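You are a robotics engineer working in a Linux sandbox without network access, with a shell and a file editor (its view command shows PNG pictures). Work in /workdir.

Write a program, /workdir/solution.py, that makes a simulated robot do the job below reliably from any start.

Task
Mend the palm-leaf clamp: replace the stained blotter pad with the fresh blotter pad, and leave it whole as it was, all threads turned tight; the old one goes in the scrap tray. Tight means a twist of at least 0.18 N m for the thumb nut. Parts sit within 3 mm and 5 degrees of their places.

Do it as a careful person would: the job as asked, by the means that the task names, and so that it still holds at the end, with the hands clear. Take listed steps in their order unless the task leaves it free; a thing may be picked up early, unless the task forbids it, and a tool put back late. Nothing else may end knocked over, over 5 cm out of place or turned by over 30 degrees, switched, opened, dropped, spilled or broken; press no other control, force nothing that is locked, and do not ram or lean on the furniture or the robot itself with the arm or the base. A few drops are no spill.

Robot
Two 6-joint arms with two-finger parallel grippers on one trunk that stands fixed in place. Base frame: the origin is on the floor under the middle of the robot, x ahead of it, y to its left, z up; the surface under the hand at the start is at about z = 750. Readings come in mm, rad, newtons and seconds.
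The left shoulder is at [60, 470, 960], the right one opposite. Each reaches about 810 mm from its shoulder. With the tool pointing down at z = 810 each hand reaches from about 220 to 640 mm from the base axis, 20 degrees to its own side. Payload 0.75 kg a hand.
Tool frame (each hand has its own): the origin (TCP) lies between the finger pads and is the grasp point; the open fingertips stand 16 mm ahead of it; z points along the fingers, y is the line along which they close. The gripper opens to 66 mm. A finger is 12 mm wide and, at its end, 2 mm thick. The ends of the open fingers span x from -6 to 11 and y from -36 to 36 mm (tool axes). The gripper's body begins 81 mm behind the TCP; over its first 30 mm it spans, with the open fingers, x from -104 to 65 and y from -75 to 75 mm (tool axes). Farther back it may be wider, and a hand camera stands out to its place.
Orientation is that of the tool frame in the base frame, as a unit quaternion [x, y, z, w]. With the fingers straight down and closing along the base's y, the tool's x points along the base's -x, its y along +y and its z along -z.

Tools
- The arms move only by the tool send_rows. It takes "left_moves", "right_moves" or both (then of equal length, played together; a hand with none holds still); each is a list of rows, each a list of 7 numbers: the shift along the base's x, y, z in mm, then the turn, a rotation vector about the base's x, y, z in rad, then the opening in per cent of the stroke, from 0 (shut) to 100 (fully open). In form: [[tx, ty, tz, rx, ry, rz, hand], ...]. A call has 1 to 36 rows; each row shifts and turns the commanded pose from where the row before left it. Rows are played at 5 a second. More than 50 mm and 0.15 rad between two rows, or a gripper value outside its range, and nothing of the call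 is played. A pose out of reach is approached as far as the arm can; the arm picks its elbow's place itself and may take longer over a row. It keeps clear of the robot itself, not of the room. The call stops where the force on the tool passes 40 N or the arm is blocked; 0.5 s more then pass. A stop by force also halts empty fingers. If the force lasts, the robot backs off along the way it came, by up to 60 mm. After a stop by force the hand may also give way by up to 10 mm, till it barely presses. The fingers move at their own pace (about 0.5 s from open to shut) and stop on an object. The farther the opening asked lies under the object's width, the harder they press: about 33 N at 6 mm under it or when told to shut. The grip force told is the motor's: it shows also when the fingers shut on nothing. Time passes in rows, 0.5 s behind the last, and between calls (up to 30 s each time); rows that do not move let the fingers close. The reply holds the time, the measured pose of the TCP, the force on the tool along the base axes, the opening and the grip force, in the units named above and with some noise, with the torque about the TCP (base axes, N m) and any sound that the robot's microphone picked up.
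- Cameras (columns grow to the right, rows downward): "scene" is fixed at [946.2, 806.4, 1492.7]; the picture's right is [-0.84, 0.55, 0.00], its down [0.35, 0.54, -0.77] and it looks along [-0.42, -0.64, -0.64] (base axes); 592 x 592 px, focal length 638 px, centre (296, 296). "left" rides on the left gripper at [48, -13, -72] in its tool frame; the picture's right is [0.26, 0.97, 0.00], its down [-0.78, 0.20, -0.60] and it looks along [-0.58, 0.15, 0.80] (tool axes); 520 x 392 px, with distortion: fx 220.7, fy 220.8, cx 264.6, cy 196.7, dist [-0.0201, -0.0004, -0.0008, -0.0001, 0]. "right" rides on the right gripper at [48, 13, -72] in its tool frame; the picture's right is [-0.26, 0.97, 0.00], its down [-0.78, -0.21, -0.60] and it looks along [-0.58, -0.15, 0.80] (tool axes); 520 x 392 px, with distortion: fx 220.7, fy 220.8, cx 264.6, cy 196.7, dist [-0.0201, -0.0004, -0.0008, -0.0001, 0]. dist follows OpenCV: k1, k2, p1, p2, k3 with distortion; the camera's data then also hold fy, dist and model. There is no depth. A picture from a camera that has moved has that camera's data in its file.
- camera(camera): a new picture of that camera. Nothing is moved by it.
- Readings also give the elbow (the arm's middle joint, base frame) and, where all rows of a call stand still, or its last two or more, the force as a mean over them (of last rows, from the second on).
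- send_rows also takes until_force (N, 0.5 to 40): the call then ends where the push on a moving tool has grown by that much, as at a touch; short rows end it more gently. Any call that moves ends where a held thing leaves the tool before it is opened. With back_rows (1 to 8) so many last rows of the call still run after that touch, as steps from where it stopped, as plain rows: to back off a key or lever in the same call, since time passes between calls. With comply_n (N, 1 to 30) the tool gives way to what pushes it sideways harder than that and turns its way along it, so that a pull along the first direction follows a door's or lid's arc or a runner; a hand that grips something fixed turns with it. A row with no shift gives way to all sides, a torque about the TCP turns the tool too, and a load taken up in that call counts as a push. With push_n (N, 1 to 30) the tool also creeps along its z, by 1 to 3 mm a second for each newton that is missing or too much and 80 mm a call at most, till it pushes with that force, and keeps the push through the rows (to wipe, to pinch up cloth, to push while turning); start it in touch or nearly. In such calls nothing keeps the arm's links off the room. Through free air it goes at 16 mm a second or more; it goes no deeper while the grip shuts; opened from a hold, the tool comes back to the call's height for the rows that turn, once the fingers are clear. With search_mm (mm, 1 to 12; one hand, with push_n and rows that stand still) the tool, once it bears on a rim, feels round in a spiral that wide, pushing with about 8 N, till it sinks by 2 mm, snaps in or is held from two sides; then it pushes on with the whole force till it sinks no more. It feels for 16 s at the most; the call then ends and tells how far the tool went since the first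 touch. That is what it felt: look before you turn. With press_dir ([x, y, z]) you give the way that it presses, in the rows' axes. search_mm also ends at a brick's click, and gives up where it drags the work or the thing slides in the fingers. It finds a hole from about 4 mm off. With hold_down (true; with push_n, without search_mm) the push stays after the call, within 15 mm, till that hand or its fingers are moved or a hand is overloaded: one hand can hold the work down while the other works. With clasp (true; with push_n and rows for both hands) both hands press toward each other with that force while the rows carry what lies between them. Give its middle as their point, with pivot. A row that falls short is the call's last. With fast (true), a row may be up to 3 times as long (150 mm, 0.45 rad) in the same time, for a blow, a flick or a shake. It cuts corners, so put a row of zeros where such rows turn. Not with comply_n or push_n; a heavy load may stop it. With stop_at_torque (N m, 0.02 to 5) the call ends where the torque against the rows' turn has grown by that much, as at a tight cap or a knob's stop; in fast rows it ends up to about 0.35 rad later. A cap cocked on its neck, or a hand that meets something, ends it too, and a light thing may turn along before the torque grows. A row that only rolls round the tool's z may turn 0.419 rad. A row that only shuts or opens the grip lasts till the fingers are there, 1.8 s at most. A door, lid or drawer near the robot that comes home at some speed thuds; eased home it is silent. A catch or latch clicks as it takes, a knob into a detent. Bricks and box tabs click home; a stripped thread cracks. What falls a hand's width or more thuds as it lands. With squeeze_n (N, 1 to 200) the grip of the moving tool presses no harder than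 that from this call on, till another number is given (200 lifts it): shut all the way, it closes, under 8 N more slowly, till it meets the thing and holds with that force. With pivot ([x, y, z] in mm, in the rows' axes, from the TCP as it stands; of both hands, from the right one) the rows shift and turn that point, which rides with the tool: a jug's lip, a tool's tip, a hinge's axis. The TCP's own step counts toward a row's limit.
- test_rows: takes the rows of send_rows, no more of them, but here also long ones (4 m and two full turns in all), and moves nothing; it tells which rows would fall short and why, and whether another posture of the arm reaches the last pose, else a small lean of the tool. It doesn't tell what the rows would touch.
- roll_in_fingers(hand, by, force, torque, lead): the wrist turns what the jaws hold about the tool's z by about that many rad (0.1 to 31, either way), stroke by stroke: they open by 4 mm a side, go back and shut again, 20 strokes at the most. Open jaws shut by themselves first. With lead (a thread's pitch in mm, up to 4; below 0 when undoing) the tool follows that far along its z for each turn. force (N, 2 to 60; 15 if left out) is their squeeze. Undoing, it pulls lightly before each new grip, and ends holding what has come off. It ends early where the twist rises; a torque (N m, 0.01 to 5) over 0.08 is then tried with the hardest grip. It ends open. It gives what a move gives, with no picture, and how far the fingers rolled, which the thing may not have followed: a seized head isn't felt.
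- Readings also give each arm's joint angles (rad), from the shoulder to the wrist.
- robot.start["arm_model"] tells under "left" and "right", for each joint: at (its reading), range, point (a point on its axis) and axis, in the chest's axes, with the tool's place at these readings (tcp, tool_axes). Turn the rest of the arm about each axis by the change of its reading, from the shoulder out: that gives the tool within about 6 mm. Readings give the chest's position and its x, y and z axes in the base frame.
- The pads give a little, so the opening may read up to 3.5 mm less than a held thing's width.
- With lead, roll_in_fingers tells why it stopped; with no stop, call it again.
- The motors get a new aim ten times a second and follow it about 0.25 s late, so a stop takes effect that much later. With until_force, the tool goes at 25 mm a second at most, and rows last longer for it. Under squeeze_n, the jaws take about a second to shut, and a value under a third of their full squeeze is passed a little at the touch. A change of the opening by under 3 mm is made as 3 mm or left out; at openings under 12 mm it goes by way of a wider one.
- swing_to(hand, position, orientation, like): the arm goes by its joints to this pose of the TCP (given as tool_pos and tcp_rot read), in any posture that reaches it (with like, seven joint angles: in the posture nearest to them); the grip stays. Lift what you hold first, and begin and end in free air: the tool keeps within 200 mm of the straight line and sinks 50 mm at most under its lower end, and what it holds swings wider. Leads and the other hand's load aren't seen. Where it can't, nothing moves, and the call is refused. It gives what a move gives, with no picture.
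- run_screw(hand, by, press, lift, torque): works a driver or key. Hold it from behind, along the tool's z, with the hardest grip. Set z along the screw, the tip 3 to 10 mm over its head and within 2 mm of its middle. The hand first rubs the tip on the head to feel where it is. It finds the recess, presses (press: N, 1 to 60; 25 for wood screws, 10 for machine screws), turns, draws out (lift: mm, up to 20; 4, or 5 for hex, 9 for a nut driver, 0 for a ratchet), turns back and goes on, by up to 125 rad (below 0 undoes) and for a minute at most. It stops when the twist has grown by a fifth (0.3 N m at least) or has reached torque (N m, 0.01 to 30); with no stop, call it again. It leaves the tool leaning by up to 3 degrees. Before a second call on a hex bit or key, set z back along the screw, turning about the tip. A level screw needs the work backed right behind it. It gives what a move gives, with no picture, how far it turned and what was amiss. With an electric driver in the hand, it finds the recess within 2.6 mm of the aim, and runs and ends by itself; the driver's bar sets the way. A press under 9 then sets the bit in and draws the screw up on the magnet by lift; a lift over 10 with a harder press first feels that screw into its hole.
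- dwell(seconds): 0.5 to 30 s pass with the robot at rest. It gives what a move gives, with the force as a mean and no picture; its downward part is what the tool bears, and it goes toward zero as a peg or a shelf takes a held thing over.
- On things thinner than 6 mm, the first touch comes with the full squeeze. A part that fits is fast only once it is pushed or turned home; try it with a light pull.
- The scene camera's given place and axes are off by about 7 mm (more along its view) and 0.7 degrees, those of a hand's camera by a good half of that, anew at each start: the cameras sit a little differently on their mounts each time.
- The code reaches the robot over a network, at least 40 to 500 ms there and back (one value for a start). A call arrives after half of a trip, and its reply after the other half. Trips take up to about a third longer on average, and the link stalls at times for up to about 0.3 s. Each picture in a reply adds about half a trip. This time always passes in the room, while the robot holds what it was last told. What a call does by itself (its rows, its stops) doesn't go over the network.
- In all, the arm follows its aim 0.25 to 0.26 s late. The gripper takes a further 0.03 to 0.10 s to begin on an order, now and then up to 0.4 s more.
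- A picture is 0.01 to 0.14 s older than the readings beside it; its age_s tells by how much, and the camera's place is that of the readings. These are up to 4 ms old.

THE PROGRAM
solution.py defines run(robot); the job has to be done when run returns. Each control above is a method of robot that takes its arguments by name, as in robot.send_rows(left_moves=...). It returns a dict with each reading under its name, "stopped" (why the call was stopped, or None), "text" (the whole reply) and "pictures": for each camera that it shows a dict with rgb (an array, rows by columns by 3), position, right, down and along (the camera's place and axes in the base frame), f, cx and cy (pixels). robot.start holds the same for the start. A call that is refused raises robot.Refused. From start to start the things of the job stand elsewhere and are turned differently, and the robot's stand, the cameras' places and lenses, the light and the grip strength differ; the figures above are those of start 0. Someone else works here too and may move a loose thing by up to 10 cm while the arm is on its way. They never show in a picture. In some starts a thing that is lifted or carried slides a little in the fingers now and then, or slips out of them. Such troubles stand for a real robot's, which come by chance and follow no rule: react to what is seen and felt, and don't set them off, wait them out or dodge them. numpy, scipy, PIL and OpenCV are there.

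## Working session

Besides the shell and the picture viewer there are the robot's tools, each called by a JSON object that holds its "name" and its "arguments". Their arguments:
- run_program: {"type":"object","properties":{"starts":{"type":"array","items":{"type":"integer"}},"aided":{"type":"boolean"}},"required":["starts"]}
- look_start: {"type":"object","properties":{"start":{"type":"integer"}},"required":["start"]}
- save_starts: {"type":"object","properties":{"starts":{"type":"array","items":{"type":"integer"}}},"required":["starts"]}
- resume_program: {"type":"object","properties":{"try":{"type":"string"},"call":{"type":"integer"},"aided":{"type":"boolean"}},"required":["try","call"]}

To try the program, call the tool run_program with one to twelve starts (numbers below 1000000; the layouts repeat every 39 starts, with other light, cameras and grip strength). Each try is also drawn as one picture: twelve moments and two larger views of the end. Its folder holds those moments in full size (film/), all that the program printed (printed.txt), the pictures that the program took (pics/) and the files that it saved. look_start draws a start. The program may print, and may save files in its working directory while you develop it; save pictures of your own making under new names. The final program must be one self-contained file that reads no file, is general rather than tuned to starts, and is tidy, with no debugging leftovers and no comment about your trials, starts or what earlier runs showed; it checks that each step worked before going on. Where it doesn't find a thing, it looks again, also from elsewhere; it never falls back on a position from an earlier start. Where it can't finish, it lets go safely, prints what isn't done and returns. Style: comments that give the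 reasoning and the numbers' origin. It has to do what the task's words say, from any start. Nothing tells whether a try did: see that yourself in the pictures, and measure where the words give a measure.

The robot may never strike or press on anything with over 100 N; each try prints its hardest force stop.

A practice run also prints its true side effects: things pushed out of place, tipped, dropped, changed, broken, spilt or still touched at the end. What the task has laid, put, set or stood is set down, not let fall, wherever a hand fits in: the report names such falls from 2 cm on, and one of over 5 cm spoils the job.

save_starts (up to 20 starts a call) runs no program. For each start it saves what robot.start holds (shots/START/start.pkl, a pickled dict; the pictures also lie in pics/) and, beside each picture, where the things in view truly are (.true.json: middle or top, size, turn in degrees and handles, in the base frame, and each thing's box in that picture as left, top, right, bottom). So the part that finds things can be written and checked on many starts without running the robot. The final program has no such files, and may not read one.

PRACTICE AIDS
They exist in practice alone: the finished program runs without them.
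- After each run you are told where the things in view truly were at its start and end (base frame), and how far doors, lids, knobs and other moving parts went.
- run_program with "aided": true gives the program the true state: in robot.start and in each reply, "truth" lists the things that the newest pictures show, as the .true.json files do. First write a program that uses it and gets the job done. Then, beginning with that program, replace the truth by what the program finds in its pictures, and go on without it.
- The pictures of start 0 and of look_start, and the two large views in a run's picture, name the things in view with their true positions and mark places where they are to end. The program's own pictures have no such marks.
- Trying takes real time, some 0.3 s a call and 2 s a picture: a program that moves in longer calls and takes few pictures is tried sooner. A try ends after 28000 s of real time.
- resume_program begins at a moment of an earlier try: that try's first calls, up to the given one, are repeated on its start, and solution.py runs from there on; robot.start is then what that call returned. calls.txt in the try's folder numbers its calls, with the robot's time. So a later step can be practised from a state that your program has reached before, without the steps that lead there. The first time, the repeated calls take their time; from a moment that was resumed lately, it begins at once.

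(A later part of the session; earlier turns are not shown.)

{"name": "run_program", "arguments": {"starts": [42,44,45,46,47,52,54,55], "aided": true}}

```text
start 42: the program ran to its end; ended at 965 s after 559 calls; force stops 0; side effects: pl pad wet was dropped, not set down; picture: runs/035_start42/film.png
truly, at the start (base frame, mm): blotter pad middle [460.0, 115.0, 770.0], turned -90.0 degrees; dark leaf bundle middle [460.0, 115.0, 781.0], turned -90.0 degrees; fresh blotter pad middle [546.0, -194.0, 755.0], turned -90.0 degrees; pale leaf bundle middle [460.0, 115.0, 804.0], turned -90.0 degrees; blotter pad middle [460.0, 115.0, 816.0], turned -90.0 degrees; clamp board middle [460.0, 115.0, 829.0], turned -90.0 degrees; thumb nut middle [460.0, 180.0, 845.0], turned -90.0 degrees; thumb nut middle [460.0, 50.0, 845.0], turned -90.0 degrees; stained blotter pad middle [460.0, 115.0, 793.0], turned -90.0 degrees; scrap top [430.0, -225.0, 754.0], turned -90.0 degrees; clamp bed middle [460.0, 115.0, 797.0], turned -90.0 degrees; scrap tray middle [430.0, -225.0, 761.0], turned -90.0 degrees; leaflet middle [458.0, 492.0, 883.0], turned -95.0 degrees
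truly, at the end (base frame, mm): 
#278 the left arm was stopped (CHAOS board).
#329 the left arm was stopped (CHAOS top pad).
#394 the left arm was stopped (CHAOS pale bundle).
#404 the left hand can't get round the pale bundle.
#462 the left arm was stopped (CHAOS stained pad).
#486 the hand doesn't come to rest over the stained pad.
#507 the hand doesn't come to rest over the stained pad.
#524 the hand doesn't come to rest over the stained pad.
#541 the hand doesn't come to rest over the stained pad.
#558 the hand doesn't come to rest over the stained pad.
#558 STEP FAILED put the stained pad into the scrap tray 6 tries weren't enough
END 964.2

start 44: the program ran to its end; ended at 845 s after 467 calls; force stops 0; side effects: none; picture: runs/035_start44/film.png
truly, at the start (base frame, mm): blotter pad middle [410.0, 65.0, 770.0], turned -90.0 degrees; dark leaf bundle middle [410.0, 65.0, 781.0], turned -90.0 degrees; fresh blotter pad middle [530.0, -248.0, 755.0], turned 91.0 degrees; pale leaf bundle middle [410.0, 65.0, 804.0], turned -90.0 degrees; blotter pad middle [410.0, 65.0, 816.0], turned -90.0 degrees; clamp board middle [410.0, 65.0, 829.0], turned -90.0 degrees; thumb nut middle [410.0, 130.0, 845.0], turned -90.0 degrees; thumb nut middle [410.0, 0.0, 845.0], turned -90.0 degrees; stained blotter pad middle [410.0, 65.0, 793.0], turned -90.0 degrees; scrap top [380.0, -275.0, 754.0], turned -90.0 degrees; clamp bed middle [410.0, 65.0, 797.0], turned -90.0 degrees; scrap tray middle [380.0, -275.0, 761.0], turned -90.0 degrees; leaflet middle [405.0, 469.0, 883.0], turned -89.0 degrees; fanned book middle [680.0, -12.0, 853.0], turned -71.0 degrees; fanned book middle [710.0, -352.0, 865.0], turned -53.0 degrees
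truly, at the end (base frame, mm): blotter pad middle [411.0, 65.0, 770.0], turned -90.0 degrees; dark leaf bundle middle [411.0, 65.0, 781.0], turned -90.0 degrees; fresh blotter pad middle [530.0, -248.0, 755.0], turned 91.0 degrees; pale leaf bundle middle [335.0, 64.0, 768.0], turned -102.0 degrees; blotter pad middle [339.0, 68.0, 755.0], turned -90.0 degrees; clamp board middle [246.0, 226.0, 758.0], turned -91.0 degrees; thumb nut middle [300.0, 114.0, 758.0], turned 157.0 degrees; thumb nut middle [186.0, -67.0, 763.0], turned -146.0 degrees; stained blotter pad middle [411.0, 65.0, 793.0], turned -90.0 degrees; scrap top [380.0, -275.0, 754.0], turned -90.0 degrees; leaflet middle [405.0, 469.0, 883.0], turned -89.0 degrees; scrap tray middle [380.0, -275.0, 761.0], turned -90.0 degrees; clamp bed middle [410.0, 65.0, 797.0], turned -90.0 degrees
#262 the left arm was stopped (CHAOS right nut).
#275 the right nut isn't where it was.
#286 the right nut isn't where it was.
#304 the hand can't get at the right nut.
#308 the hand can't get at the right nut.
#341 STEP FAILED take the right nut off the right nut can't be found
#371 the left arm was stopped (CHAOS top pad).
#382 the left hand doesn't get where it is sent.
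#388 the left hand doesn't get where it is sent.
#394 the left hand doesn't get where it is sent.
#400 the left hand doesn't get where it is sent.
#406 the left hand doesn't get where it is sent.
#406 STEP FAILED take the top pad off 6 tries weren't enough
#410 the left hand doesn't get where it is sent.
#416 the left hand doesn't get where it is sent.
#423 the left hand doesn't get where it is sent.
#430 the left hand doesn't get where it is sent.
#444 the left row 7 (left hand): the held thing left the tool; the commanded pose is now t
#460 the left arm was stopped (CHAOS pale bundle).
#460 STEP FAILED take the pale bundle off 6 tries weren't enough
#461 Giving up: 6 tries weren't enough.  Not done: take the pale bundle off; put the stain
END 844.5

start 45: the program ran to its end; ended at 1237 s after 643 calls; force stops 0; side effects: none; picture: runs/035_start45/film.png
truly, at the start (base frame, mm): blotter pad middle [410.0, 65.0, 770.0], turned -90.0 degrees; dark leaf bundle middle [410.0, 65.0, 781.0], turned -90.0 degrees; fresh blotter pad middle [533.0, -253.0, 755.0], turned 94.0 degrees; pale leaf bundle middle [410.0, 65.0, 804.0], turned -90.0 degrees; blotter pad middle [410.0, 65.0, 816.0], turned -90.0 degrees; clamp board middle [410.0, 65.0, 829.0], turned -90.0 degrees; thumb nut middle [410.0, 130.0, 845.0], turned -90.0 degrees; thumb nut middle [410.0, 0.0, 845.0], turned -90.0 degrees; stained blotter pad middle [410.0, 65.0, 793.0], turned -90.0 degrees; scrap top [380.0, -275.0, 754.0], turned -90.0 degrees; clamp bed middle [410.0, 65.0, 797.0], turned -90.0 degrees; scrap tray middle [380.0, -275.0, 761.0], turned -90.0 degrees
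truly, at the end (base frame, mm): blotter pad middle [411.0, 66.0, 770.0], turned -90.0 degrees; dark leaf bundle middle [411.0, 66.0, 781.0], turned -90.0 degrees; fresh blotter pad middle [533.0, -253.0, 755.0], turned 94.0 degrees; pale leaf bundle middle [276.0, 232.0, 782.0], turned -98.0 degrees; blotter pad middle [277.0, 231.0, 771.0], turned -98.0 degrees; clamp board middle [278.0, 231.0, 758.0], turned -99.0 degrees; thumb nut middle [221.0, 122.0, 758.0], turned 104.0 degrees; thumb nut middle [255.0, 68.0, 758.0], turned -145.0 degrees; stained blotter pad middle [381.0, -278.0, 759.0], turned -91.0 degrees; scrap top [381.0, -275.0, 754.0], turned -90.0 degrees; scrap tray middle [381.0, -275.0, 761.0], turned -90.0 degrees; leaflet middle [437.0, 473.0, 883.0], turned -90.0 degrees; fanned book middle [710.0, -352.0, 865.0], turned -53.0 degrees; clamp bed middle [410.0, 66.0, 797.0], turned -90.0 degrees; fanned book middle [680.0, -12.0, 853.0], turned -71.0 degrees; loose leaf middle [680.0, -567.0, 750.0], its own corners [[587.0, -570.0, 750.0], [655.0, -657.0, 750.0], [773.0, -564.0, 750.0], [706.0, -478.0, 750.0]], 100% lying open
#111 the left arm was stopped (CHAOS left nut).
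#287 the left arm was stopped (CHAOS board).
#351 the hand doesn't come to rest over the board.
#369 the hand doesn't come to rest over the board.
#388 the hand doesn't come to rest over the board.
#434 the left arm was stopped (CHAOS top pad).
#501 the left row 8 (left hand): the held thing left the tool; the commanded pose is now t
#560 the left arm was stopped (CHAOS stained pad).
END 1236.4

start 46: the program ran to its end; ended at 776 s after 440 calls; force stops 0; side effects: none; picture: runs/035_start46/film.png
truly, at the start (base frame, mm): blotter pad middle [410.0, 65.0, 770.0], turned -90.0 degrees; dark leaf bundle middle [410.0, 65.0, 781.0], turned -90.0 degrees; fresh blotter pad middle [534.0, -279.0, 755.0], turned -95.0 degrees; pale leaf bundle middle [410.0, 65.0, 804.0], turned -90.0 degrees; blotter pad middle [410.0, 65.0, 816.0], turned -90.0 degrees; clamp board middle [410.0, 65.0, 829.0], turned -90.0 degrees; thumb nut middle [410.0, 130.0, 845.0], turned -90.0 degrees; thumb nut middle [410.0, 0.0, 845.0], turned -90.0 degrees; stained blotter pad middle [410.0, 65.0, 793.0], turned -90.0 degrees; scrap top [380.0, -275.0, 754.0], turned -90.0 degrees; clamp bed middle [410.0, 65.0, 797.0], turned -90.0 degrees; scrap tray middle [380.0, -275.0, 761.0], turned -90.0 degrees
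truly, at the end (base frame, mm): 
#253 the left arm was stopped (CHAOS right nut).
#261 the right nut has moved to where the hand has no room.
#294 the left arm was stopped (CHAOS board).
#386 the left arm was stopped (CHAOS top pad).
#416 STEP FAILED take the top pad off there is no room on the table for the top pad
#417 Giving up: there is no room on the table for the top pad.  Not done: take the top pad
#419 On the way out: there is no room on the table for the top pad.
END 775.6

start 47: the program ran to its end; ended at 518 s after 310 calls; force stops 6, the hardest at 61 N; side effects: pl bed was pushed out of place; picture: runs/035_start47/film.png
truly, at the start (base frame, mm): blotter pad middle [410.0, 65.0, 770.0], turned -90.0 degrees; dark leaf bundle middle [410.0, 65.0, 781.0], turned -90.0 degrees; fresh blotter pad middle [520.0, -218.0, 755.0], turned 95.0 degrees; pale leaf bundle middle [410.0, 65.0, 804.0], turned -90.0 degrees; blotter pad middle [410.0, 65.0, 816.0], turned -90.0 degrees; clamp board middle [410.0, 65.0, 829.0], turned -90.0 degrees; thumb nut middle [410.0, 130.0, 845.0], turned -90.0 degrees; thumb nut middle [410.0, 0.0, 845.0], turned -90.0 degrees; stained blotter pad middle [410.0, 65.0, 793.0], turned -90.0 degrees; scrap top [380.0, -275.0, 754.0], turned -90.0 degrees; scrap tray middle [380.0, -275.0, 761.0], turned -90.0 degrees; clamp bed middle [410.0, 65.0, 797.0], turned -90.0 degrees; fanned book middle [680.0, -12.0, 853.0], turned -71.0 degrees; leaflet middle [426.0, 461.0, 883.0], turned -84.0 degrees; fanned book middle [710.0, -352.0, 865.0], turned -53.0 degrees
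truly, at the end (base frame, mm): blotter pad middle [296.0, 112.0, 770.0], turned -146.0 degrees; dark leaf bundle middle [296.0, 112.0, 781.0], turned -146.0 degrees; fresh blotter pad middle [520.0, -218.0, 755.0], turned 95.0 degrees; pale leaf bundle middle [296.0, 112.0, 804.0], turned -146.0 degrees; blotter pad middle [296.0, 112.0, 816.0], turned -146.0 degrees; clamp board middle [296.0, 113.0, 829.0], turned -147.0 degrees; thumb nut middle [242.0, 77.0, 850.0], turned -149.0 degrees; stained blotter pad middle [296.0, 112.0, 793.0], turned -146.0 degrees; scrap top [380.0, -275.0, 754.0], turned -90.0 degrees; leaflet middle [426.0, 461.0, 883.0], turned -84.0 degrees; scrap tray middle [380.0, -275.0, 761.0], turned -90.0 degrees; clamp bed middle [296.0, 113.0, 797.0], turned -146.0 degrees
#259 the left row 4 (left hand): the held thing left the tool; the commanded pose is now t
#276 the left row 12 (left hand): the force on the tool passed its limit at 61 N (the read
#281 the left row 4 (left hand): the force on the tool passed its limit at 53 N (the readi
#286 the left row 4 (left hand): the force on the tool passed its limit at 50 N (the readi
#291 the left row 4 (left hand): the force on the tool passed its limit at 50 N (the readi
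#296 the left row 4 (left hand): the force on the tool passed its limit at 49 N (the readi
#296 STEP FAILED take the right nut off 6 tries weren't enough
#297 Giving up: 6 tries weren't enough.  Not done: take the right nut off; take the board 
#302 On the way out: the left row 4 (left hand): the force on the tool passed its limit at
END 517.4

start 52: the program ran to its end; ended at 1002 s after 591 calls; force stops 0; side effects: none; picture: runs/035_start52/film.png
truly, at the start (base frame, mm): blotter pad middle [410.0, 65.0, 770.0], turned -90.0 degrees; dark leaf bundle middle [410.0, 65.0, 781.0], turned -90.0 degrees; fresh blotter pad middle [486.0, -309.0, 755.0], turned 97.0 degrees; pale leaf bundle middle [410.0, 65.0, 804.0], turned -90.0 degrees; blotter pad middle [410.0, 65.0, 816.0], turned -90.0 degrees; clamp board middle [410.0, 65.0, 829.0], turned -90.0 degrees; thumb nut middle [410.0, 130.0, 845.0], turned -90.0 degrees; thumb nut middle [410.0, 0.0, 845.0], turned -90.0 degrees; stained blotter pad middle [410.0, 65.0, 793.0], turned -90.0 degrees; scrap top [380.0, -275.0, 754.0], turned -90.0 degrees; scrap tray middle [380.0, -275.0, 761.0], turned -90.0 degrees; clamp bed middle [410.0, 65.0, 797.0], turned -90.0 degrees; fanned book middle [680.0, -12.0, 853.0], turned -71.0 degrees; leaflet middle [436.0, 460.0, 883.0], turned -85.0 degrees; fanned book middle [710.0, -352.0, 865.0], turned -53.0 degrees
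truly, at the end (base frame, mm): blotter pad middle [411.0, 65.0, 770.0], turned -90.0 degrees; dark leaf bundle middle [411.0, 65.0, 781.0], turned -90.0 degrees; fresh blotter pad middle [486.0, -309.0, 755.0], turned 97.0 degrees; pale leaf bundle middle [323.0, 54.0, 756.0], turned -93.0 degrees; blotter pad middle [257.0, -57.0, 755.0], turned -90.0 degrees; clamp board middle [278.0, 272.0, 766.0], turned -94.0 degrees; thumb nut middle [276.0, 146.0, 758.0], turned 150.0 degrees; thumb nut middle [261.0, 98.0, 758.0], turned -165.0 degrees; stained blotter pad middle [411.0, 65.0, 793.0], turned -90.0 degrees; scrap top [380.0, -275.0, 754.0], turned -90.0 degrees; scrap tray middle [380.0, -275.0, 761.0], turned -90.0 degrees; leaflet middle [436.0, 460.0, 883.0], turned -85.0 degrees; clamp bed middle [410.0, 65.0, 797.0], turned -90.0 degrees
#280 the left arm was stopped (CHAOS board).
#361 the board isn't where it was.
#383 the board isn't where it was.
#405 the board isn't where it was.
#427 the board isn't where it was.
#451 the board isn't where it was.
#451 STEP FAILED take the board off 6 tries weren't enough
#463 the left arm was stopped (CHAOS top pad).
#527 the left arm was stopped (CHAOS pale bundle).
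#547 the left hand can't get round the pale bundle.
#568 STEP FAILED take the pale bundle off there is no room on the table for the pale bundle
#569 Giving up: there is no room on the table for the pale bundle.  Not done: take the pal
#571 On the way out: there is no room on the table for the pale bundle.
END 1001.6

start 54: the program ran to its end; ended at 862 s after 510 calls; force stops 0; side effects: none; picture: runs/035_start54/film.png
truly, at the start (base frame, mm): blotter pad middle [410.0, 65.0, 770.0], turned -90.0 degrees; dark leaf bundle middle [410.0, 65.0, 781.0], turned -90.0 degrees; fresh blotter pad middle [503.0, -228.0, 755.0], turned -78.0 degrees; pale leaf bundle middle [410.0, 65.0, 804.0], turned -90.0 degrees; blotter pad middle [410.0, 65.0, 816.0], turned -90.0 degrees; clamp board middle [410.0, 65.0, 829.0], turned -90.0 degrees; thumb nut middle [410.0, 130.0, 845.0], turned -90.0 degrees; thumb nut middle [410.0, 0.0, 845.0], turned -90.0 degrees; stained blotter pad middle [410.0, 65.0, 793.0], turned -90.0 degrees; scrap top [380.0, -275.0, 754.0], turned -90.0 degrees; clamp bed middle [410.0, 65.0, 797.0], turned -90.0 degrees; scrap tray middle [380.0, -275.0, 761.0], turned -90.0 degrees; leaflet middle [421.0, 468.0, 883.0], turned -89.0 degrees
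truly, at the end (base frame, mm): blotter pad middle [411.0, 65.0, 770.0], turned -90.0 degrees; dark leaf bundle middle [411.0, 65.0, 781.0], turned -90.0 degrees; fresh blotter pad middle [503.0, -228.0, 755.0], turned -78.0 degrees; pale leaf bundle middle [228.0, 222.0, 782.0], turned -103.0 degrees; blotter pad middle [229.0, 224.0, 771.0], turned -104.0 degrees; clamp board middle [236.0, 222.0, 758.0], turned -105.0 degrees; thumb nut middle [250.0, 115.0, 760.0], turned 159.0 degrees; thumb nut middle [249.0, 64.0, 758.0], turned -155.0 degrees; stained blotter pad middle [411.0, 64.0, 793.0], turned -90.0 degrees; scrap top [380.0, -275.0, 754.0], turned -90.0 degrees; leaflet middle [421.0, 468.0, 883.0], turned -89.0 degrees; scrap tray middle [380.0, -275.0, 761.0], turned -90.0 degrees; clamp bed middle [410.0, 65.0, 797.0], turned -90.0 degrees
#352 the left arm was stopped (CHAOS top pad).
#452 the left arm was stopped (CHAOS pale bundle).
#491 STEP FAILED put the stained pad into the scrap tray there is no room on the table for the stained pad
#492 Giving up: there is no room on the table for the stained pad.  Not done: put the stai
#494 On the way out: there is no room on the table for the stained pad.
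END 862.1

start 55: the program ran to its end; ended at 889 s after 464 calls; force stops 0; side effects: none; picture: runs/035_start55/film.png
truly, at the start (base frame, mm): blotter pad middle [410.0, 15.0, 770.0], turned -90.0 degrees; dark leaf bundle middle [410.0, 15.0, 781.0], turned -90.0 degrees; fresh blotter pad middle [527.0, -382.0, 755.0], turned -93.0 degrees; pale leaf bundle middle [410.0, 15.0, 804.0], turned -90.0 degrees; blotter pad middle [410.0, 15.0, 816.0], turned -90.0 degrees; clamp board middle [410.0, 15.0, 829.0], turned -90.0 degrees; thumb nut middle [410.0, 80.0, 845.0], turned -90.0 degrees; thumb nut middle [410.0, -50.0, 845.0], turned -90.0 degrees; stained blotter pad middle [410.0, 15.0, 793.0], turned -90.0 degrees; scrap top [394.0, -337.0, 754.0], turned 89.0 degrees; clamp bed middle [410.0, 15.0, 797.0], turned -90.0 degrees; scrap tray middle [394.0, -337.0, 761.0], turned 89.0 degrees; leaflet middle [426.0, 403.0, 883.0], turned -94.0 degrees
truly, at the end (base frame, mm): blotter pad middle [410.0, 17.0, 770.0], turned -90.0 degrees; dark leaf bundle middle [410.0, 17.0, 781.0], turned -90.0 degrees; fresh blotter pad middle [527.0, -382.0, 755.0], turned -93.0 degrees; pale leaf bundle middle [409.0, 17.0, 804.0], turned -90.0 degrees; blotter pad middle [310.0, 24.0, 755.0], turned -94.0 degrees; clamp board middle [250.0, 220.0, 758.0], turned -91.0 degrees; thumb nut middle [269.0, 53.0, 758.0], turned -24.0 degrees; thumb nut middle [305.0, -128.0, 758.0], turned -25.0 degrees; stained blotter pad middle [410.0, 17.0, 793.0], turned -90.0 degrees; scrap top [394.0, -337.0, 754.0], turned 89.0 degrees; leaflet middle [426.0, 403.0, 883.0], turned -94.0 degrees; scrap tray middle [394.0, -337.0, 761.0],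 turned 89.0 degrees; clamp bed middle [410.0, 16.0, 797.0], turned -90.0 degrees
#114 the left arm was stopped (CHAOS left nut).
#319 the right arm was stopped (CHAOS right nut).
#359 the left arm was stopped (CHAOS board).
#397 the left arm was stopped (CHAOS top pad).
#440 STEP FAILED take the top pad off there is no room on the table for the top pad
#441 Giving up: there is no room on the table for the top pad.  Not done: take the top pad
#443 On the way out: there is no room on the table for the top pad.
END 889.0
```

```bash
cd /workdir && cat dev/p1_geo.py && cat dev/p3_arm.py
```

```text
"""Mend the palm-leaf clamp: swap its stained blotter pad for the fresh one.

The two thumb nuts come off, the plates above the stained pad go onto a pile, the
stained pad goes into the scrap tray, and the clamp is built up again round the
fresh pad.  What only the other arm can reach is passed on by way of the table.

Two things make this hard.  The hand is not where the motors say, so every grip
and every fit is aimed with the hand's own camera, by fitting the known shape of
the thing to the edges in the picture.  And the joints are soft and sticky, so the
commands are led by a model of sag and friction that is learnt as the arm moves.

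Lengths are in mm and angles in rad; poses are 4 x 4 matrices in the base frame.
"""
import cv2
import numpy as np
from scipy.spatial.transform import Rotation

TABLE = 750.0

# The clamp: a bed with two posts, on which plates with two holes are stacked.
LENGTH = 250.0              # of every plate
BED = (290.0, 70.0, 15.0)
POST_AT = 65.0              # posts and holes lie this far either side of the middle
POST_TOP = 93.0             # over the table
POST_RADIUS, POST_FLAT = 3.0, 2.2     # radii of a post and of its top within the chamfer
HOLE_RADIUS = 4.2
NUT_RADIUS, NUT_HEIGHT, BORE_RADIUS = 13.8, 16.0, 2.8
COLLAR_RADIUS, COLLAR_HEIGHT = 8.7, 6.0       # the nut is a disc on a collar
PITCH = 1.0                 # of the thread
THREAD_TURNS = 5.5          # from tight to free
TRAY = (290.0, 100.0, 22.0)
TRAY_FLOOR = 4.0

# The hand and the arm.
STROKE = 66.0               # the gripper's full opening
TIP = 16.6                  # the fingertips stand this far ahead of the TCP
NUT_DEPTH = 11.0            # a nut is turned about the point this far ahead of the TCP, 5 mm under its top
WRIST = 199.7               # from the wrist's centre to the TCP
FULL_REACH = 596.0          # shoulder to wrist; at 606 the elbow is straight
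EASY_REACH = 578.0          # beyond this the nearly straight arm is hard to steer
LEAST_REACH = 280.0         # at 257 the elbow folds no further
STAND = (165.0, TABLE + 108)    # the robot keeps its hands off its own stand, so far forward and so high
UP = np.array([0.0, 0.0, 1.0])


class Mishap(Exception):
    """A step went wrong in a way that is worth another go."""


class Failure(Exception):
    """The job can't be finished."""


# ---------------------------------------------------------------- geometry

def rot(vector):
    return cv2.Rodrigues(np.array(vector, float))[0]


def rotvec(R):
    return Rotation.from_matrix(R).as_rotvec()


def pose(R=np.eye(3), p=(0, 0, 0)):
    T = np.eye(4)
    T[:3, :3], T[:3, 3] = R, p
    return T


def inverse(T):
    return pose(T[:3, :3].T, -T[:3, :3].T @ T[:3, 3])


def apply(T, points):
    return np.asarray(points, float) @ T[:3, :3].T + T[:3, 3]


def twist(x):
    return pose(rot(x[3:]), x[:3])


def untwist(T):
    return np.r_[T[:3, 3], rotvec(T[:3, :3])]


def flat(x, y, z, yaw):
    return pose(rot(yaw * UP), (x, y, z))


def yaw_of(T):
    return np.arctan2(T[1, 0], T[0, 0])


def raised(T, height):
    return pose(p=height * UP) @ T


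def turned(T, point, angle):
    """The pose turned about the vertical through the point."""
    R = rot(angle * UP)
    return pose(R, point - R @ point) @ T


def upright(T):
    return T[2, 2] < -0.9999


def between(A, B, share):
    turn = rotvec(B[:3, :3] @ A[:3, :3].T)
    return pose(rot(share * turn) @ A[:3, :3], A[:3, 3] + share * (B[:3, 3] - A[:3, 3]))


def apart(A, B):
    """Distance and angle between two poses."""
    return np.linalg.norm(A[:3, 3] - B[:3, 3]), np.linalg.norm(rotvec(A[:3, :3].T @ B[:3, :3]))


def hand_pose(point, heading, lean=0.0, ahead=0.0):
    """The hand pointing down, its camera looking toward heading and its fingers leaning that
    way.  They close level, across the heading; point lies on their axis, ahead of the TCP."""
    R = rot(heading * UP) @ np.diag([-1.0, 1.0, -1.0]) @ rot([0, -lean, 0])
    return pose(R, point - ahead * R[:, 2])


def ramp(x, zero, one):
    return np.clip((x - zero) / (one - zero), 0, 1)


# ---------------------------------------------------------------- one arm

JOINTS = [0, 1, 3, 4, 5, 6]     # the third joint in the readings never moves
MATCHED = 0.72                  # the score of a true fit; one that has slid along a plate gets about 0.6
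BLOCKED = 12.0                  # N upward; friction alone reads up to 5 on the way down
HELD_FAST = 9.0                 # N downward; friction alone reads up to 8 on the way up

# Points on the open hand in the tool frame.  At five places along z, the rows give its back, its front
# (with the camera) and its outer side.
HAND_PROFILE = np.array([(-81, -104, 65, 75), (-70, -41, 65, 72), (-55, -30, 24, 66), (-25, -16, 18, 55), (TIP, -6, 11, 36)])
HAND = np.array([(x, y, z) for z in np.linspace(-81, TIP, 20)
                 for back, front, outer in [[np.interp(z, HAND_PROFILE[:, 0], column) for column in HAND_PROFILE.T[1:]]]
                 for x in np.linspace(back, front, 9) for y in (-outer, -STROKE / 2, STROKE / 2, outer)])


def camera_pose(picture):
    axes = np.array([picture["right"], picture["down"], picture["along"]]).T
    return pose(Rotation.from_matrix(axes).as_matrix(), picture["position"])


class Lag:
    """What each joint lags behind its command: a sag, which changes with the hand's lever about the
    joint, and friction against its last motion.  A Kalman filter for each joint learns all three."""

    def __init__(self):
        self.numbers = np.array([[0.0, 0.018, 0.006, 0.0, 0.0, 0.0], np.zeros(6),
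                                 [0.002, 0.013, 0.007, 0.0035, 0.005, 0.003]]).T
        self.doubt = np.array([np.diag([0.005, 0.02, 0.25 * friction]) ** 2 for friction in self.numbers[:, 2]])

    @staticmethod
    def terms(lever, drag):
        return np.c_[np.ones(6), lever, -drag]

    def at(self, lever, drag):
        return (self.numbers * self.terms(lever, drag)).sum(1)

    def blur(self, distance):
        """What the model leaves out changes by about 0.002 rad over 200 mm."""
        self.doubt[:, 0, 0] += 0.002 ** 2 * (0.1 + distance / 200)

    def learn(self, lever, drag, miss, noise):
        terms = self.terms(lever, drag)
        spread = np.einsum("jab,jb->ja", self.doubt, terms)
        gain = spread / ((spread * terms).sum(1) + noise ** 2)[:, None]
        self.numbers += gain * np.clip(miss, -0.015, 0.015)[:, None]    # more is no friction, but a touch
        self.doubt -= gain[:, :, None] * spread[:, None, :]


class Arm:
    """Poses given to and by an arm are true ones: its readings, put right by what its camera saw."""

    def __init__(self, robot, name, placed):
        self.robot, self.name = robot, name
        self.placed = placed                        # the things on the table
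        self.side = 1 if name == "left" else -1
        self.heading = -self.side * np.pi / 2       # its camera looks toward the other arm
        self.reply = start = robot.start
        model, chest = start["arm_model"][name], np.array(start["chest position"])
        axes = np.array(model["axis"])[JOINTS]
        self.axes = axes / np.linalg.norm(axes, axis=1)[:, None]
        self.points = np.array(model["point"])[JOINTS] + chest
        self.zero, self.ranges = np.array(model["at"])[JOINTS], np.array(model["range"])[JOINTS]
        self.home = pose(Rotation.from_matrix(np.array(model["tool_axes"]).T).as_matrix(), model["tcp"] + chest)
        self.shoulder = self.points[1]
        self.given_mount = self.mount = inverse(self.home) @ camera_pose(start["pictures"][name])
        self.error, self.doubt = self.unseen()      # true less read joint angles; their covariance
        self.watched = None                         # the last pose seen, which self.doubt then also covers
        self.looked_from = self.home
        self.lag = Lag()
        self.drag = np.zeros(6)                     # which way each joint last moved, -1 to 1
        self.command = self.home
        self.adrift = True                          # self.command is only roughly known
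        self.opening = STROKE
        self.held, self.hold = None, None           # the thing in the fingers and its pose in the tool frame

    # ---- kinematics

    def forward(self, joints, jacobian=False):
        T, axes, points = np.eye(4), [], []
        for axis, point, angle in zip(self.axes, self.points, joints - self.zero):
            axes.append(T[:3, :3] @ axis)
            points.append(apply(T, point))
            R = rot(axis * angle)
            T = T @ pose(R, point - R @ point)
        T = T @ self.home
        if jacobian:
            return T, np.vstack([np.cross(axes, T[:3, 3] - np.array(points)).T, np.array(axes).T])
        return T

    def lever(self, joints):
        """The hand's level distance from each joint's axis, beyond that at the start, in metres."""
        return (self.forward(joints, True)[1][2] - self.forward(self.zero, True)[1][2]) / 1000

    def stretch(self, T):
        return np.linalg.norm(T[:3, 3] - WRIST * T[:3, 2] - self.shoulder)

    def solve(self, T, joints, limit=FULL_REACH):
        """Joint angles near the given ones for the pose, which is drawn in if it lies too far out."""
        arm = T[:3, 3] - WRIST * T[:3, 2] - self.shoulder
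        T = pose(p=arm * min(0.0, limit / np.linalg.norm(arm) - 1)) @ T
        for _ in range(40):
            now, J = self.forward(joints, True)
            step = np.linalg.solve(J, np.r_[T[:3, 3] - now[:3, 3], rotvec(T[:3, :3] @ now[:3, :3].T)])
            size = np.abs(step).max()
            joints = joints + step * min(1.0, 0.3 / (size + 1e-12))
            if size < 1e-5:
                break
        return joints

    def reaches(self, T):
        """Whether the arm can take the pose; the hand's roll has a full turn, and is left out."""
        if not LEAST_REACH - 15 < self.stretch(T) < FULL_REACH:
            return False
        joints = self.path([T], np.inf, self.zero)[-1]
        return np.all((np.abs(joints - self.ranges.mean(1)) < np.ptp(self.ranges, axis=1) / 2 - 0.08)[:5])

    def leaning(self, point, heading, ahead, most=0.7, reach=EASY_REACH):
        """The most upright hand pose at the point that is in easy reach, or None."""
        for lean in np.arange(0, most + 1e-6, 0.002):
            T = hand_pose(point, heading, lean, ahead)
            if self.stretch(T) <= reach:
                return T
        return None

    # ---- readings

    def reading(self):
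        turn = Rotation.from_quat(self.reply[self.name + "_tcp_rot"])
        return pose(turn.as_matrix(), self.reply[self.name + "_tool_pos"])

    def read_joints(self, T=None):
        """The joint readings are rounded to 0.6 mm at the hand, so they are refined from the pose."""
        rounded = np.array(self.reply[self.name + "_joint angles"])[JOINTS]
        return self.solve(self.reading() if T is None else T, rounded, np.inf)

    def joints(self):
        return self.read_joints() + self.error

    def tool(self):
        return self.forward(self.joints())

    def miss(self, T):
        """How far the hand is from the pose: to the side, and upward."""
        x, y, z = self.tool()[:3, 3] - T[:3, 3]
        return np.hypot(x, y), z

    def gap(self):
        return self.reply[self.name + "_finger_gap"]

    def push(self):
        return self.reply[self.name + "_ft_force"][2]

    def torque(self):
        return self.reply[self.name + "_moment"][2]

    def held_pose(self):
        return self.tool() @ self.hold

    def grips(self, thing):
        return thing.narrowest() - 4.5 < self.gap() < thing.width + 2       # the pads give up to 3.5 mm

    # ---- motion

    def send(self, poses, **options):
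        """Play commanded poses, one row each unless a row would be too long."""
        rows = []
        for T in poses:
            shift, turn = T[:3, 3] - self.command[:3, 3], rotvec(T[:3, :3] @ self.command[:3, :3].T)
            rolls = np.linalg.norm(shift) < 1.0 and np.linalg.norm(np.cross(turn, T[:3, 2])) < 0.005
            count = int(max(np.linalg.norm(shift) / 48, np.linalg.norm(turn) / (0.41 if rolls else 0.145))) + 1
            # The robot plays a row to 0.1 mm and 0.01 degrees, so the command is tracked in those steps.
            shift, turn = np.round(shift / count, 1), np.radians(np.round(np.degrees(turn / count), 2))
            rows += [[*shift.tolist(), *turn.tolist(), 100 * self.opening / STROKE]] * count
            self.command = pose(rot(count * turn) @ self.command[:3, :3], self.command[:3, 3] + count * shift)
        for first in range(0, len(rows), 36):
            self.reply = self.robot.send_rows(**{self.name + "_moves": rows[first:first + 36]}, **options)
            if self.reply["stopped"]:
                self.command, self.adrift = self.reading(), True
                raise Mishap(f"the {self.name} arm was stopped ({self.reply['stopped']})")

    def lead(self, joints, drag):
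        """The command under which the joints come to rest at these true angles."""
        return self.forward(joints - self.error - self.lag.at(self.lever(joints), drag))

    def follow(self, path, noise=None, settle=False):
        """Go through true joint angles.  With a noise, the way should be free, and the miss at the end
        is learnt from.  To settle, the lead for friction is taken out again, or the joints creep on."""
        start, last, run, poses = self.tool(), self.joints(), np.zeros(6), []
        for joints in path:
            step, last = joints - last, joints
            run = np.where(step * run >= 0, run + step, step)
            self.drag = np.clip(self.drag + step / 0.002, -1, 1)
            poses.append(self.lead(joints, self.drag))
        self.send(poses + [poses[-1], self.lead(last, 0.3 * self.drag)] * settle)
        self.lag.blur(apart(start, self.tool())[0])
        if noise and self.push() > BLOCKED:
            raise Mishap(f"something is in the way of the {self.name} hand")
        if noise and not self.adrift:
            if apart(self.forward(last), self.tool())[0] > 13:      # friction makes up to 8 mm
                self.lag, self.adrift = Lag(), True
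                raise Mishap(f"the {self.name} hand doesn't get where it is sent")
            # A joint that went under 0.009 rad one way may still be stuck.
            self.lag.learn(self.lever(last), self.drag, self.joints() - last, np.where(np.abs(run) > 0.009, noise, 1))
        if settle:
            self.drag *= 0.3

    def path(self, poses, step, joints):
        """Joint angles along straight lines from the given ones through the poses."""
        path, A = [], self.forward(joints)
        for B in poses:
            distance, angle = apart(A, B)
            count = int(max(distance / step, angle / 0.125)) + 1
            for k in range(1, count + 1):
                joints = self.solve(between(A, B, k / count), joints)
                path.append(joints)
            A = B
        return path

    def move(self, *poses, step=30.0, touch=False):
        self.follow(self.path(poses, step, self.joints()), None if touch else 0.005)

    def rise(self, height, step=10.0, touch=False):
        self.move(raised(self.tool(), height), step=step, touch=touch)

    def come_down(self, T, further=0.0, touch=False):
        """Back off upward, come down to the pose and go further down without a halt.  Every joint
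        arrives from the same side each time, so the miss repeats, to 0.002 rad, and can be learnt away."""
        joints = self.solve(T, self.joints())
        rate = np.linalg.solve(self.forward(joints, True)[1], [0, 0, -1.0, 0, 0, 0])
        way = np.where(np.abs(rate) > 4e-4, np.sign(rate), 1.0)
        back = way * np.maximum(12 * np.abs(rate), [0.008, 0.014, 0.014, 0.012, 0.012, 0.012])
        path = [joints - share * back for share in (1.3, 1.3, 1.3, 1.0, 0.7, 0.45, 0.2, 0.0)]
        if further:
            path += self.path([raised(T, -further)], 2.0, joints)
        self.follow(path, None if touch else 0.002, settle=True)

    def aim(self, T, within):
        """Come down to the pose until the arm hits it."""
        for _ in range(5):
            self.come_down(T)
            aside, above = self.miss(T)
            if aside < within and abs(above) < 1.5:
                break

    def sweep(self, poses):
        """Turn on the spot, from the first pose through the others.  Joints that have nothing to do in
        this are left in the middle of their friction, where they neither creep nor push the work."""
        joints, commands = self.solve(poses[0], self.joints()), []
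        for T in poses[1:]:
            before, joints = joints, self.solve(T, joints)
            self.drag = np.sign(joints - before) * (np.abs(joints - before) > 5e-4)
            commands.append(self.lead(joints, self.drag))
        self.send(commands)

    def wipe(self, shift):
        """From just over a thing, press on it and pull it along.  The robot itself keeps up the push,
        and so changes the command's height."""
        start, height = self.command, self.reading()[2, 3]
        self.adrift = True
        self.send([start] * 8 + [pose(p=share * shift) @ start for share in np.linspace(0, 1, 25)],
                  push_n=4, press_dir=[0, 0, -1])
        self.command = raised(self.command, self.reading()[2, 3] - height)

    def relax(self):
        """Stop pressing, and stay."""
        self.drag *= 0.3
        self.send([self.lead(self.joints(), self.drag)])

    def swing(self, T):
        """Only a swing, which needs free air, sets the commanded pose to a known one."""
        joints = self.solve(T, self.joints())
        T = self.lead(joints, np.zeros(6))
        self.reply = self.robot.swing_to(hand=self.name, position=T[:3, 3].tolist(),
                                         orientation=Rotation.from_matrix(T[:3, :3]).as_quat().tolist(),
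                                         like=np.insert(joints - self.error, 2, 0.0).tolist())
        if self.reply["stopped"]:
            self.command = self.reading()
            raise Mishap(f"the {self.name} arm was stopped ({self.reply['stopped']})")
        self.command, self.adrift = T, False

    def fingers(self, opening):
        self.opening = float(np.clip(opening, 0, STROKE))
        self.send([self.command])

    def grip(self, thing):
        """Shut on the thing with the full force, which comes 6 mm under its width."""
        self.fingers(thing.narrowest() - 11)
        if not self.grips(thing):
            raise Mishap(f"the fingers shut to {self.gap():.1f} mm instead of on the {thing.name}")

    def release(self, thing):
        """Open only a little while the fingers are down among other things."""
        self.relax()
        self.fingers(thing.width + 22)
        self.held = None

    def withdraw(self):
        self.rise(45)
        if self.opening < STROKE:
            self.fingers(STROKE)

    # ---- sight

    def unseen(self):
        """The joints' errors before anything is seen: they turn the hand by degrees, but shift it by a few mm only."""
        joints = self.solve(hand_pose((400, 100 * self.side, TABLE + 100), self.heading), self.zero)
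        shifts = self.forward(joints, True)[1][:3] / np.array([[5.0], [5.0], [2.5]])
        return np.zeros(6), np.linalg.inv(np.eye(6) / 0.04 ** 2 + shifts.T @ shifts)

    def view(self, picture=None):
        picture = picture or self.robot.camera(camera=self.name)["pictures"][self.name]
        view = View(picture, self.read_joints(camera_pose(picture) @ inverse(self.given_mount)), self.gap())
        for side in (-1, 1):
            view.cover(apply(inverse(self.mount), (FINGER_HULL + (0, view.gap / 2, 0)) * (1, side, 1)))
        return view

    def camera(self, view):
        return self.forward(view.joints + self.error) @ self.mount

    def expect(self, thing, guess, view, still):
        """The covariance of the joint errors and of the thing's pose, before it is looked for at the guess."""
        doubt = np.zeros((12, 12))
        doubt[:6, :6] = self.doubt[:6, :6]
        height = 4.0 if isinstance(thing, Nut) else 25 if thing.askew else 0.1      # a nut's height on its thread is open
        tilt = 0.2 if thing.askew else 0.001
        doubt[6:, 6:] = np.diag([20, 20, height, tilt, tilt, 0.2]) ** 2
        doubt[6:9, 6:9] = guess[:3, :3].T @ doubt[6:9, 6:9] @ guess[:3, :3]
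        if still and self.watched is thing.pose:
            doubt = self.doubt.copy()
        elif still:     # the other arm saw it, and this one takes over that arm's measure of the table
            doubt[6:, 6:] = np.diag([2, 2, 0.1, 0.001, 0.001, 0.01]) ** 2
        # The errors change with the posture, by about 0.001 rad over 100 mm or a quarter turn.
        distance, angle = apart(self.forward(view.joints), self.looked_from)
        doubt[:6, :6] += np.eye(6) * 0.001 ** 2 * (0.2 + distance / 100 + angle / 1.5)
        if thing.askew:     # lying anyhow, it tells nothing about the arm
            doubt[:6, :6] = 1e-12 * np.eye(6)
        return doubt

    def guesses(self, thing, view, around, radius, turn):
        """Poses to begin a fit from.  A thing that has fallen may lie on any of the others."""
        count = 0 if isinstance(thing, Nut) else int(turn / 0.06)
        yaws = (np.pi / 2 if thing.pose is None else yaw_of(thing.pose)) + 0.06 * np.arange(-count, count + 1)
        if not thing.askew:     # a mostly hidden thing gives no patch, so its last pose is tried as well
            patches = candidates(view, self.camera(view), thing, thing.rest, around, radius, yaws)
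            return [guess for _, guess in patches] + [thing.pose] * (thing.pose is not None)
        others = self.others(thing)
        levels = {5 * round((other.pose[2, 3] + other.face()[4]) / 5) for other in others if not isinstance(other, (Nut, Tray))}
        levels |= {TABLE, TABLE + 25} if isinstance(thing, Plate) else {TABLE}      # a plate may lean
        patches = [patch for level in levels for patch in candidates(view, self.camera(view), thing, level, around, radius, yaws)]
        patches.sort(key=lambda patch: -patch[0] - thing.could_be_seen(patch[1], self.camera(view)[:3, 3], others))
        return [thing.pose] + [raised(P @ attitude, P[2, 3] - thing.foot(P @ attitude))
                               for _, P in patches[:3] for attitude in thing.attitudes()]

    def others(self, thing):
        return [other for other in self.placed if other is not thing and other.pose is not None]

    def locate(self, thing, radius=15.0, turn=0.12, still=False, view=None, around=None):
        """Look for the thing within the radius of where it was.  That it lies flat at a known
        height also tells how the hand truly stands, and if it has lain still since it was
        last seen, so does its shift in the picture: a Kalman filter on joint errors and pose."""
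        view = view or self.view()
        if self.held:
            view.cover(apply(inverse(self.mount) @ self.hold, self.held.hull()))
        if thing.askew and thing.twin:
            view.cover(apply(inverse(self.camera(view)) @ thing.twin.pose, thing.twin.hull()))
        sightings = []
        for guess in self.guesses(thing, view, thing.pose[:2, 3] if around is None else around, radius, turn):
            origin = thing.pose if still else guess
            prior = np.linalg.inv(self.expect(thing, origin, view, still))

            def place(x):
                return inverse(self.forward(view.joints + self.error + x[:6]) @ self.mount) @ origin @ twist(x[6:])

            x = np.r_[np.zeros(6), untwist(inverse(origin) @ guess)]
            expected = x if thing.pose is None or thing.askew else np.r_[x[:6], untwist(inverse(origin) @ thing.pose)]
            x, information, score = match(view, thing, place, x, prior, expected)
            T = origin @ twist(x[6:])
            if thing.askew and score > MATCHED:     # with height and tilt open, a fair fit may be a false one
                vague = np.diag(np.linalg.inv(information[6:, 6:]))[:3].max() > 3.0 ** 2
                score -= 0.11 + 0.12 * vague + 0.12 * (not thing.could_be_seen(T, self.camera(view)[:3, 3], self.others(thing)))
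            middle = apply(T, thing.height / 2 * UP)
            twin = thing.twin and np.all(np.abs(thing.twin.middle() - middle) < (20, 20, 0.7 * thing.height))
            if score > MATCHED and x @ prior @ x < 200 and not twin:
                sightings.append((score, T, x[:6], information))
                if not thing.askew or guess is thing.pose and score > 0.8 and radius < 20:
                    break
        if sightings:
            _, T, error, information = max(sightings, key=lambda sighting: sighting[0])
            thing.pose = T if T[2, 2] < np.cos(0.05) else flat(*T[:3, 3], yaw_of(T))
            if not thing.askew:
                self.error = self.error + error
                self.doubt, self.watched = np.linalg.inv(information), thing.pose
                self.looked_from = self.forward(view.joints)
        return bool(sightings)

    def check_hold(self):
        """See how the held thing sits in the fingers: it may slide in them, and pitch about the pads.
        Tells whether it was made out."""
        thing = self.held
        if not self.grips(thing):
            raise Mishap(f"the {thing.name} has left the fingers")
        nut = isinstance(thing, Nut)
        prior = np.diag(1 / np.array([6, 6, 2, 0.02, 0.02, 0.001] if nut else [10, 1.5, 3, 0.02, 0.08, 0.015]) ** 2)
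        view, pads, fits = self.view(), pose(self.hold[:3, :3], (0, 0, TIP - 4)), []
        for sag, pitch in ((0, 0), (4, 0), (0, -0.12), (0, 0.12), (0, -0.25), (0, 0.25)):
            def hold(x):
                return pads @ twist(x + (0, 0, -sag, 0, pitch, 0)) @ inverse(pads) @ self.hold

            x, _, score = match(view, thing, lambda x: inverse(self.mount) @ hold(x), np.zeros(6), prior, np.zeros(6))
            fits.append((score - 0.005 * sag - 0.2 * abs(pitch), hold(x)))
            if fits[-1][0] > 0.88:
                break
        score, best = max(fits, key=lambda f: f[0])
        if score > MATCHED:
            self.hold = best
        return score > MATCHED
```

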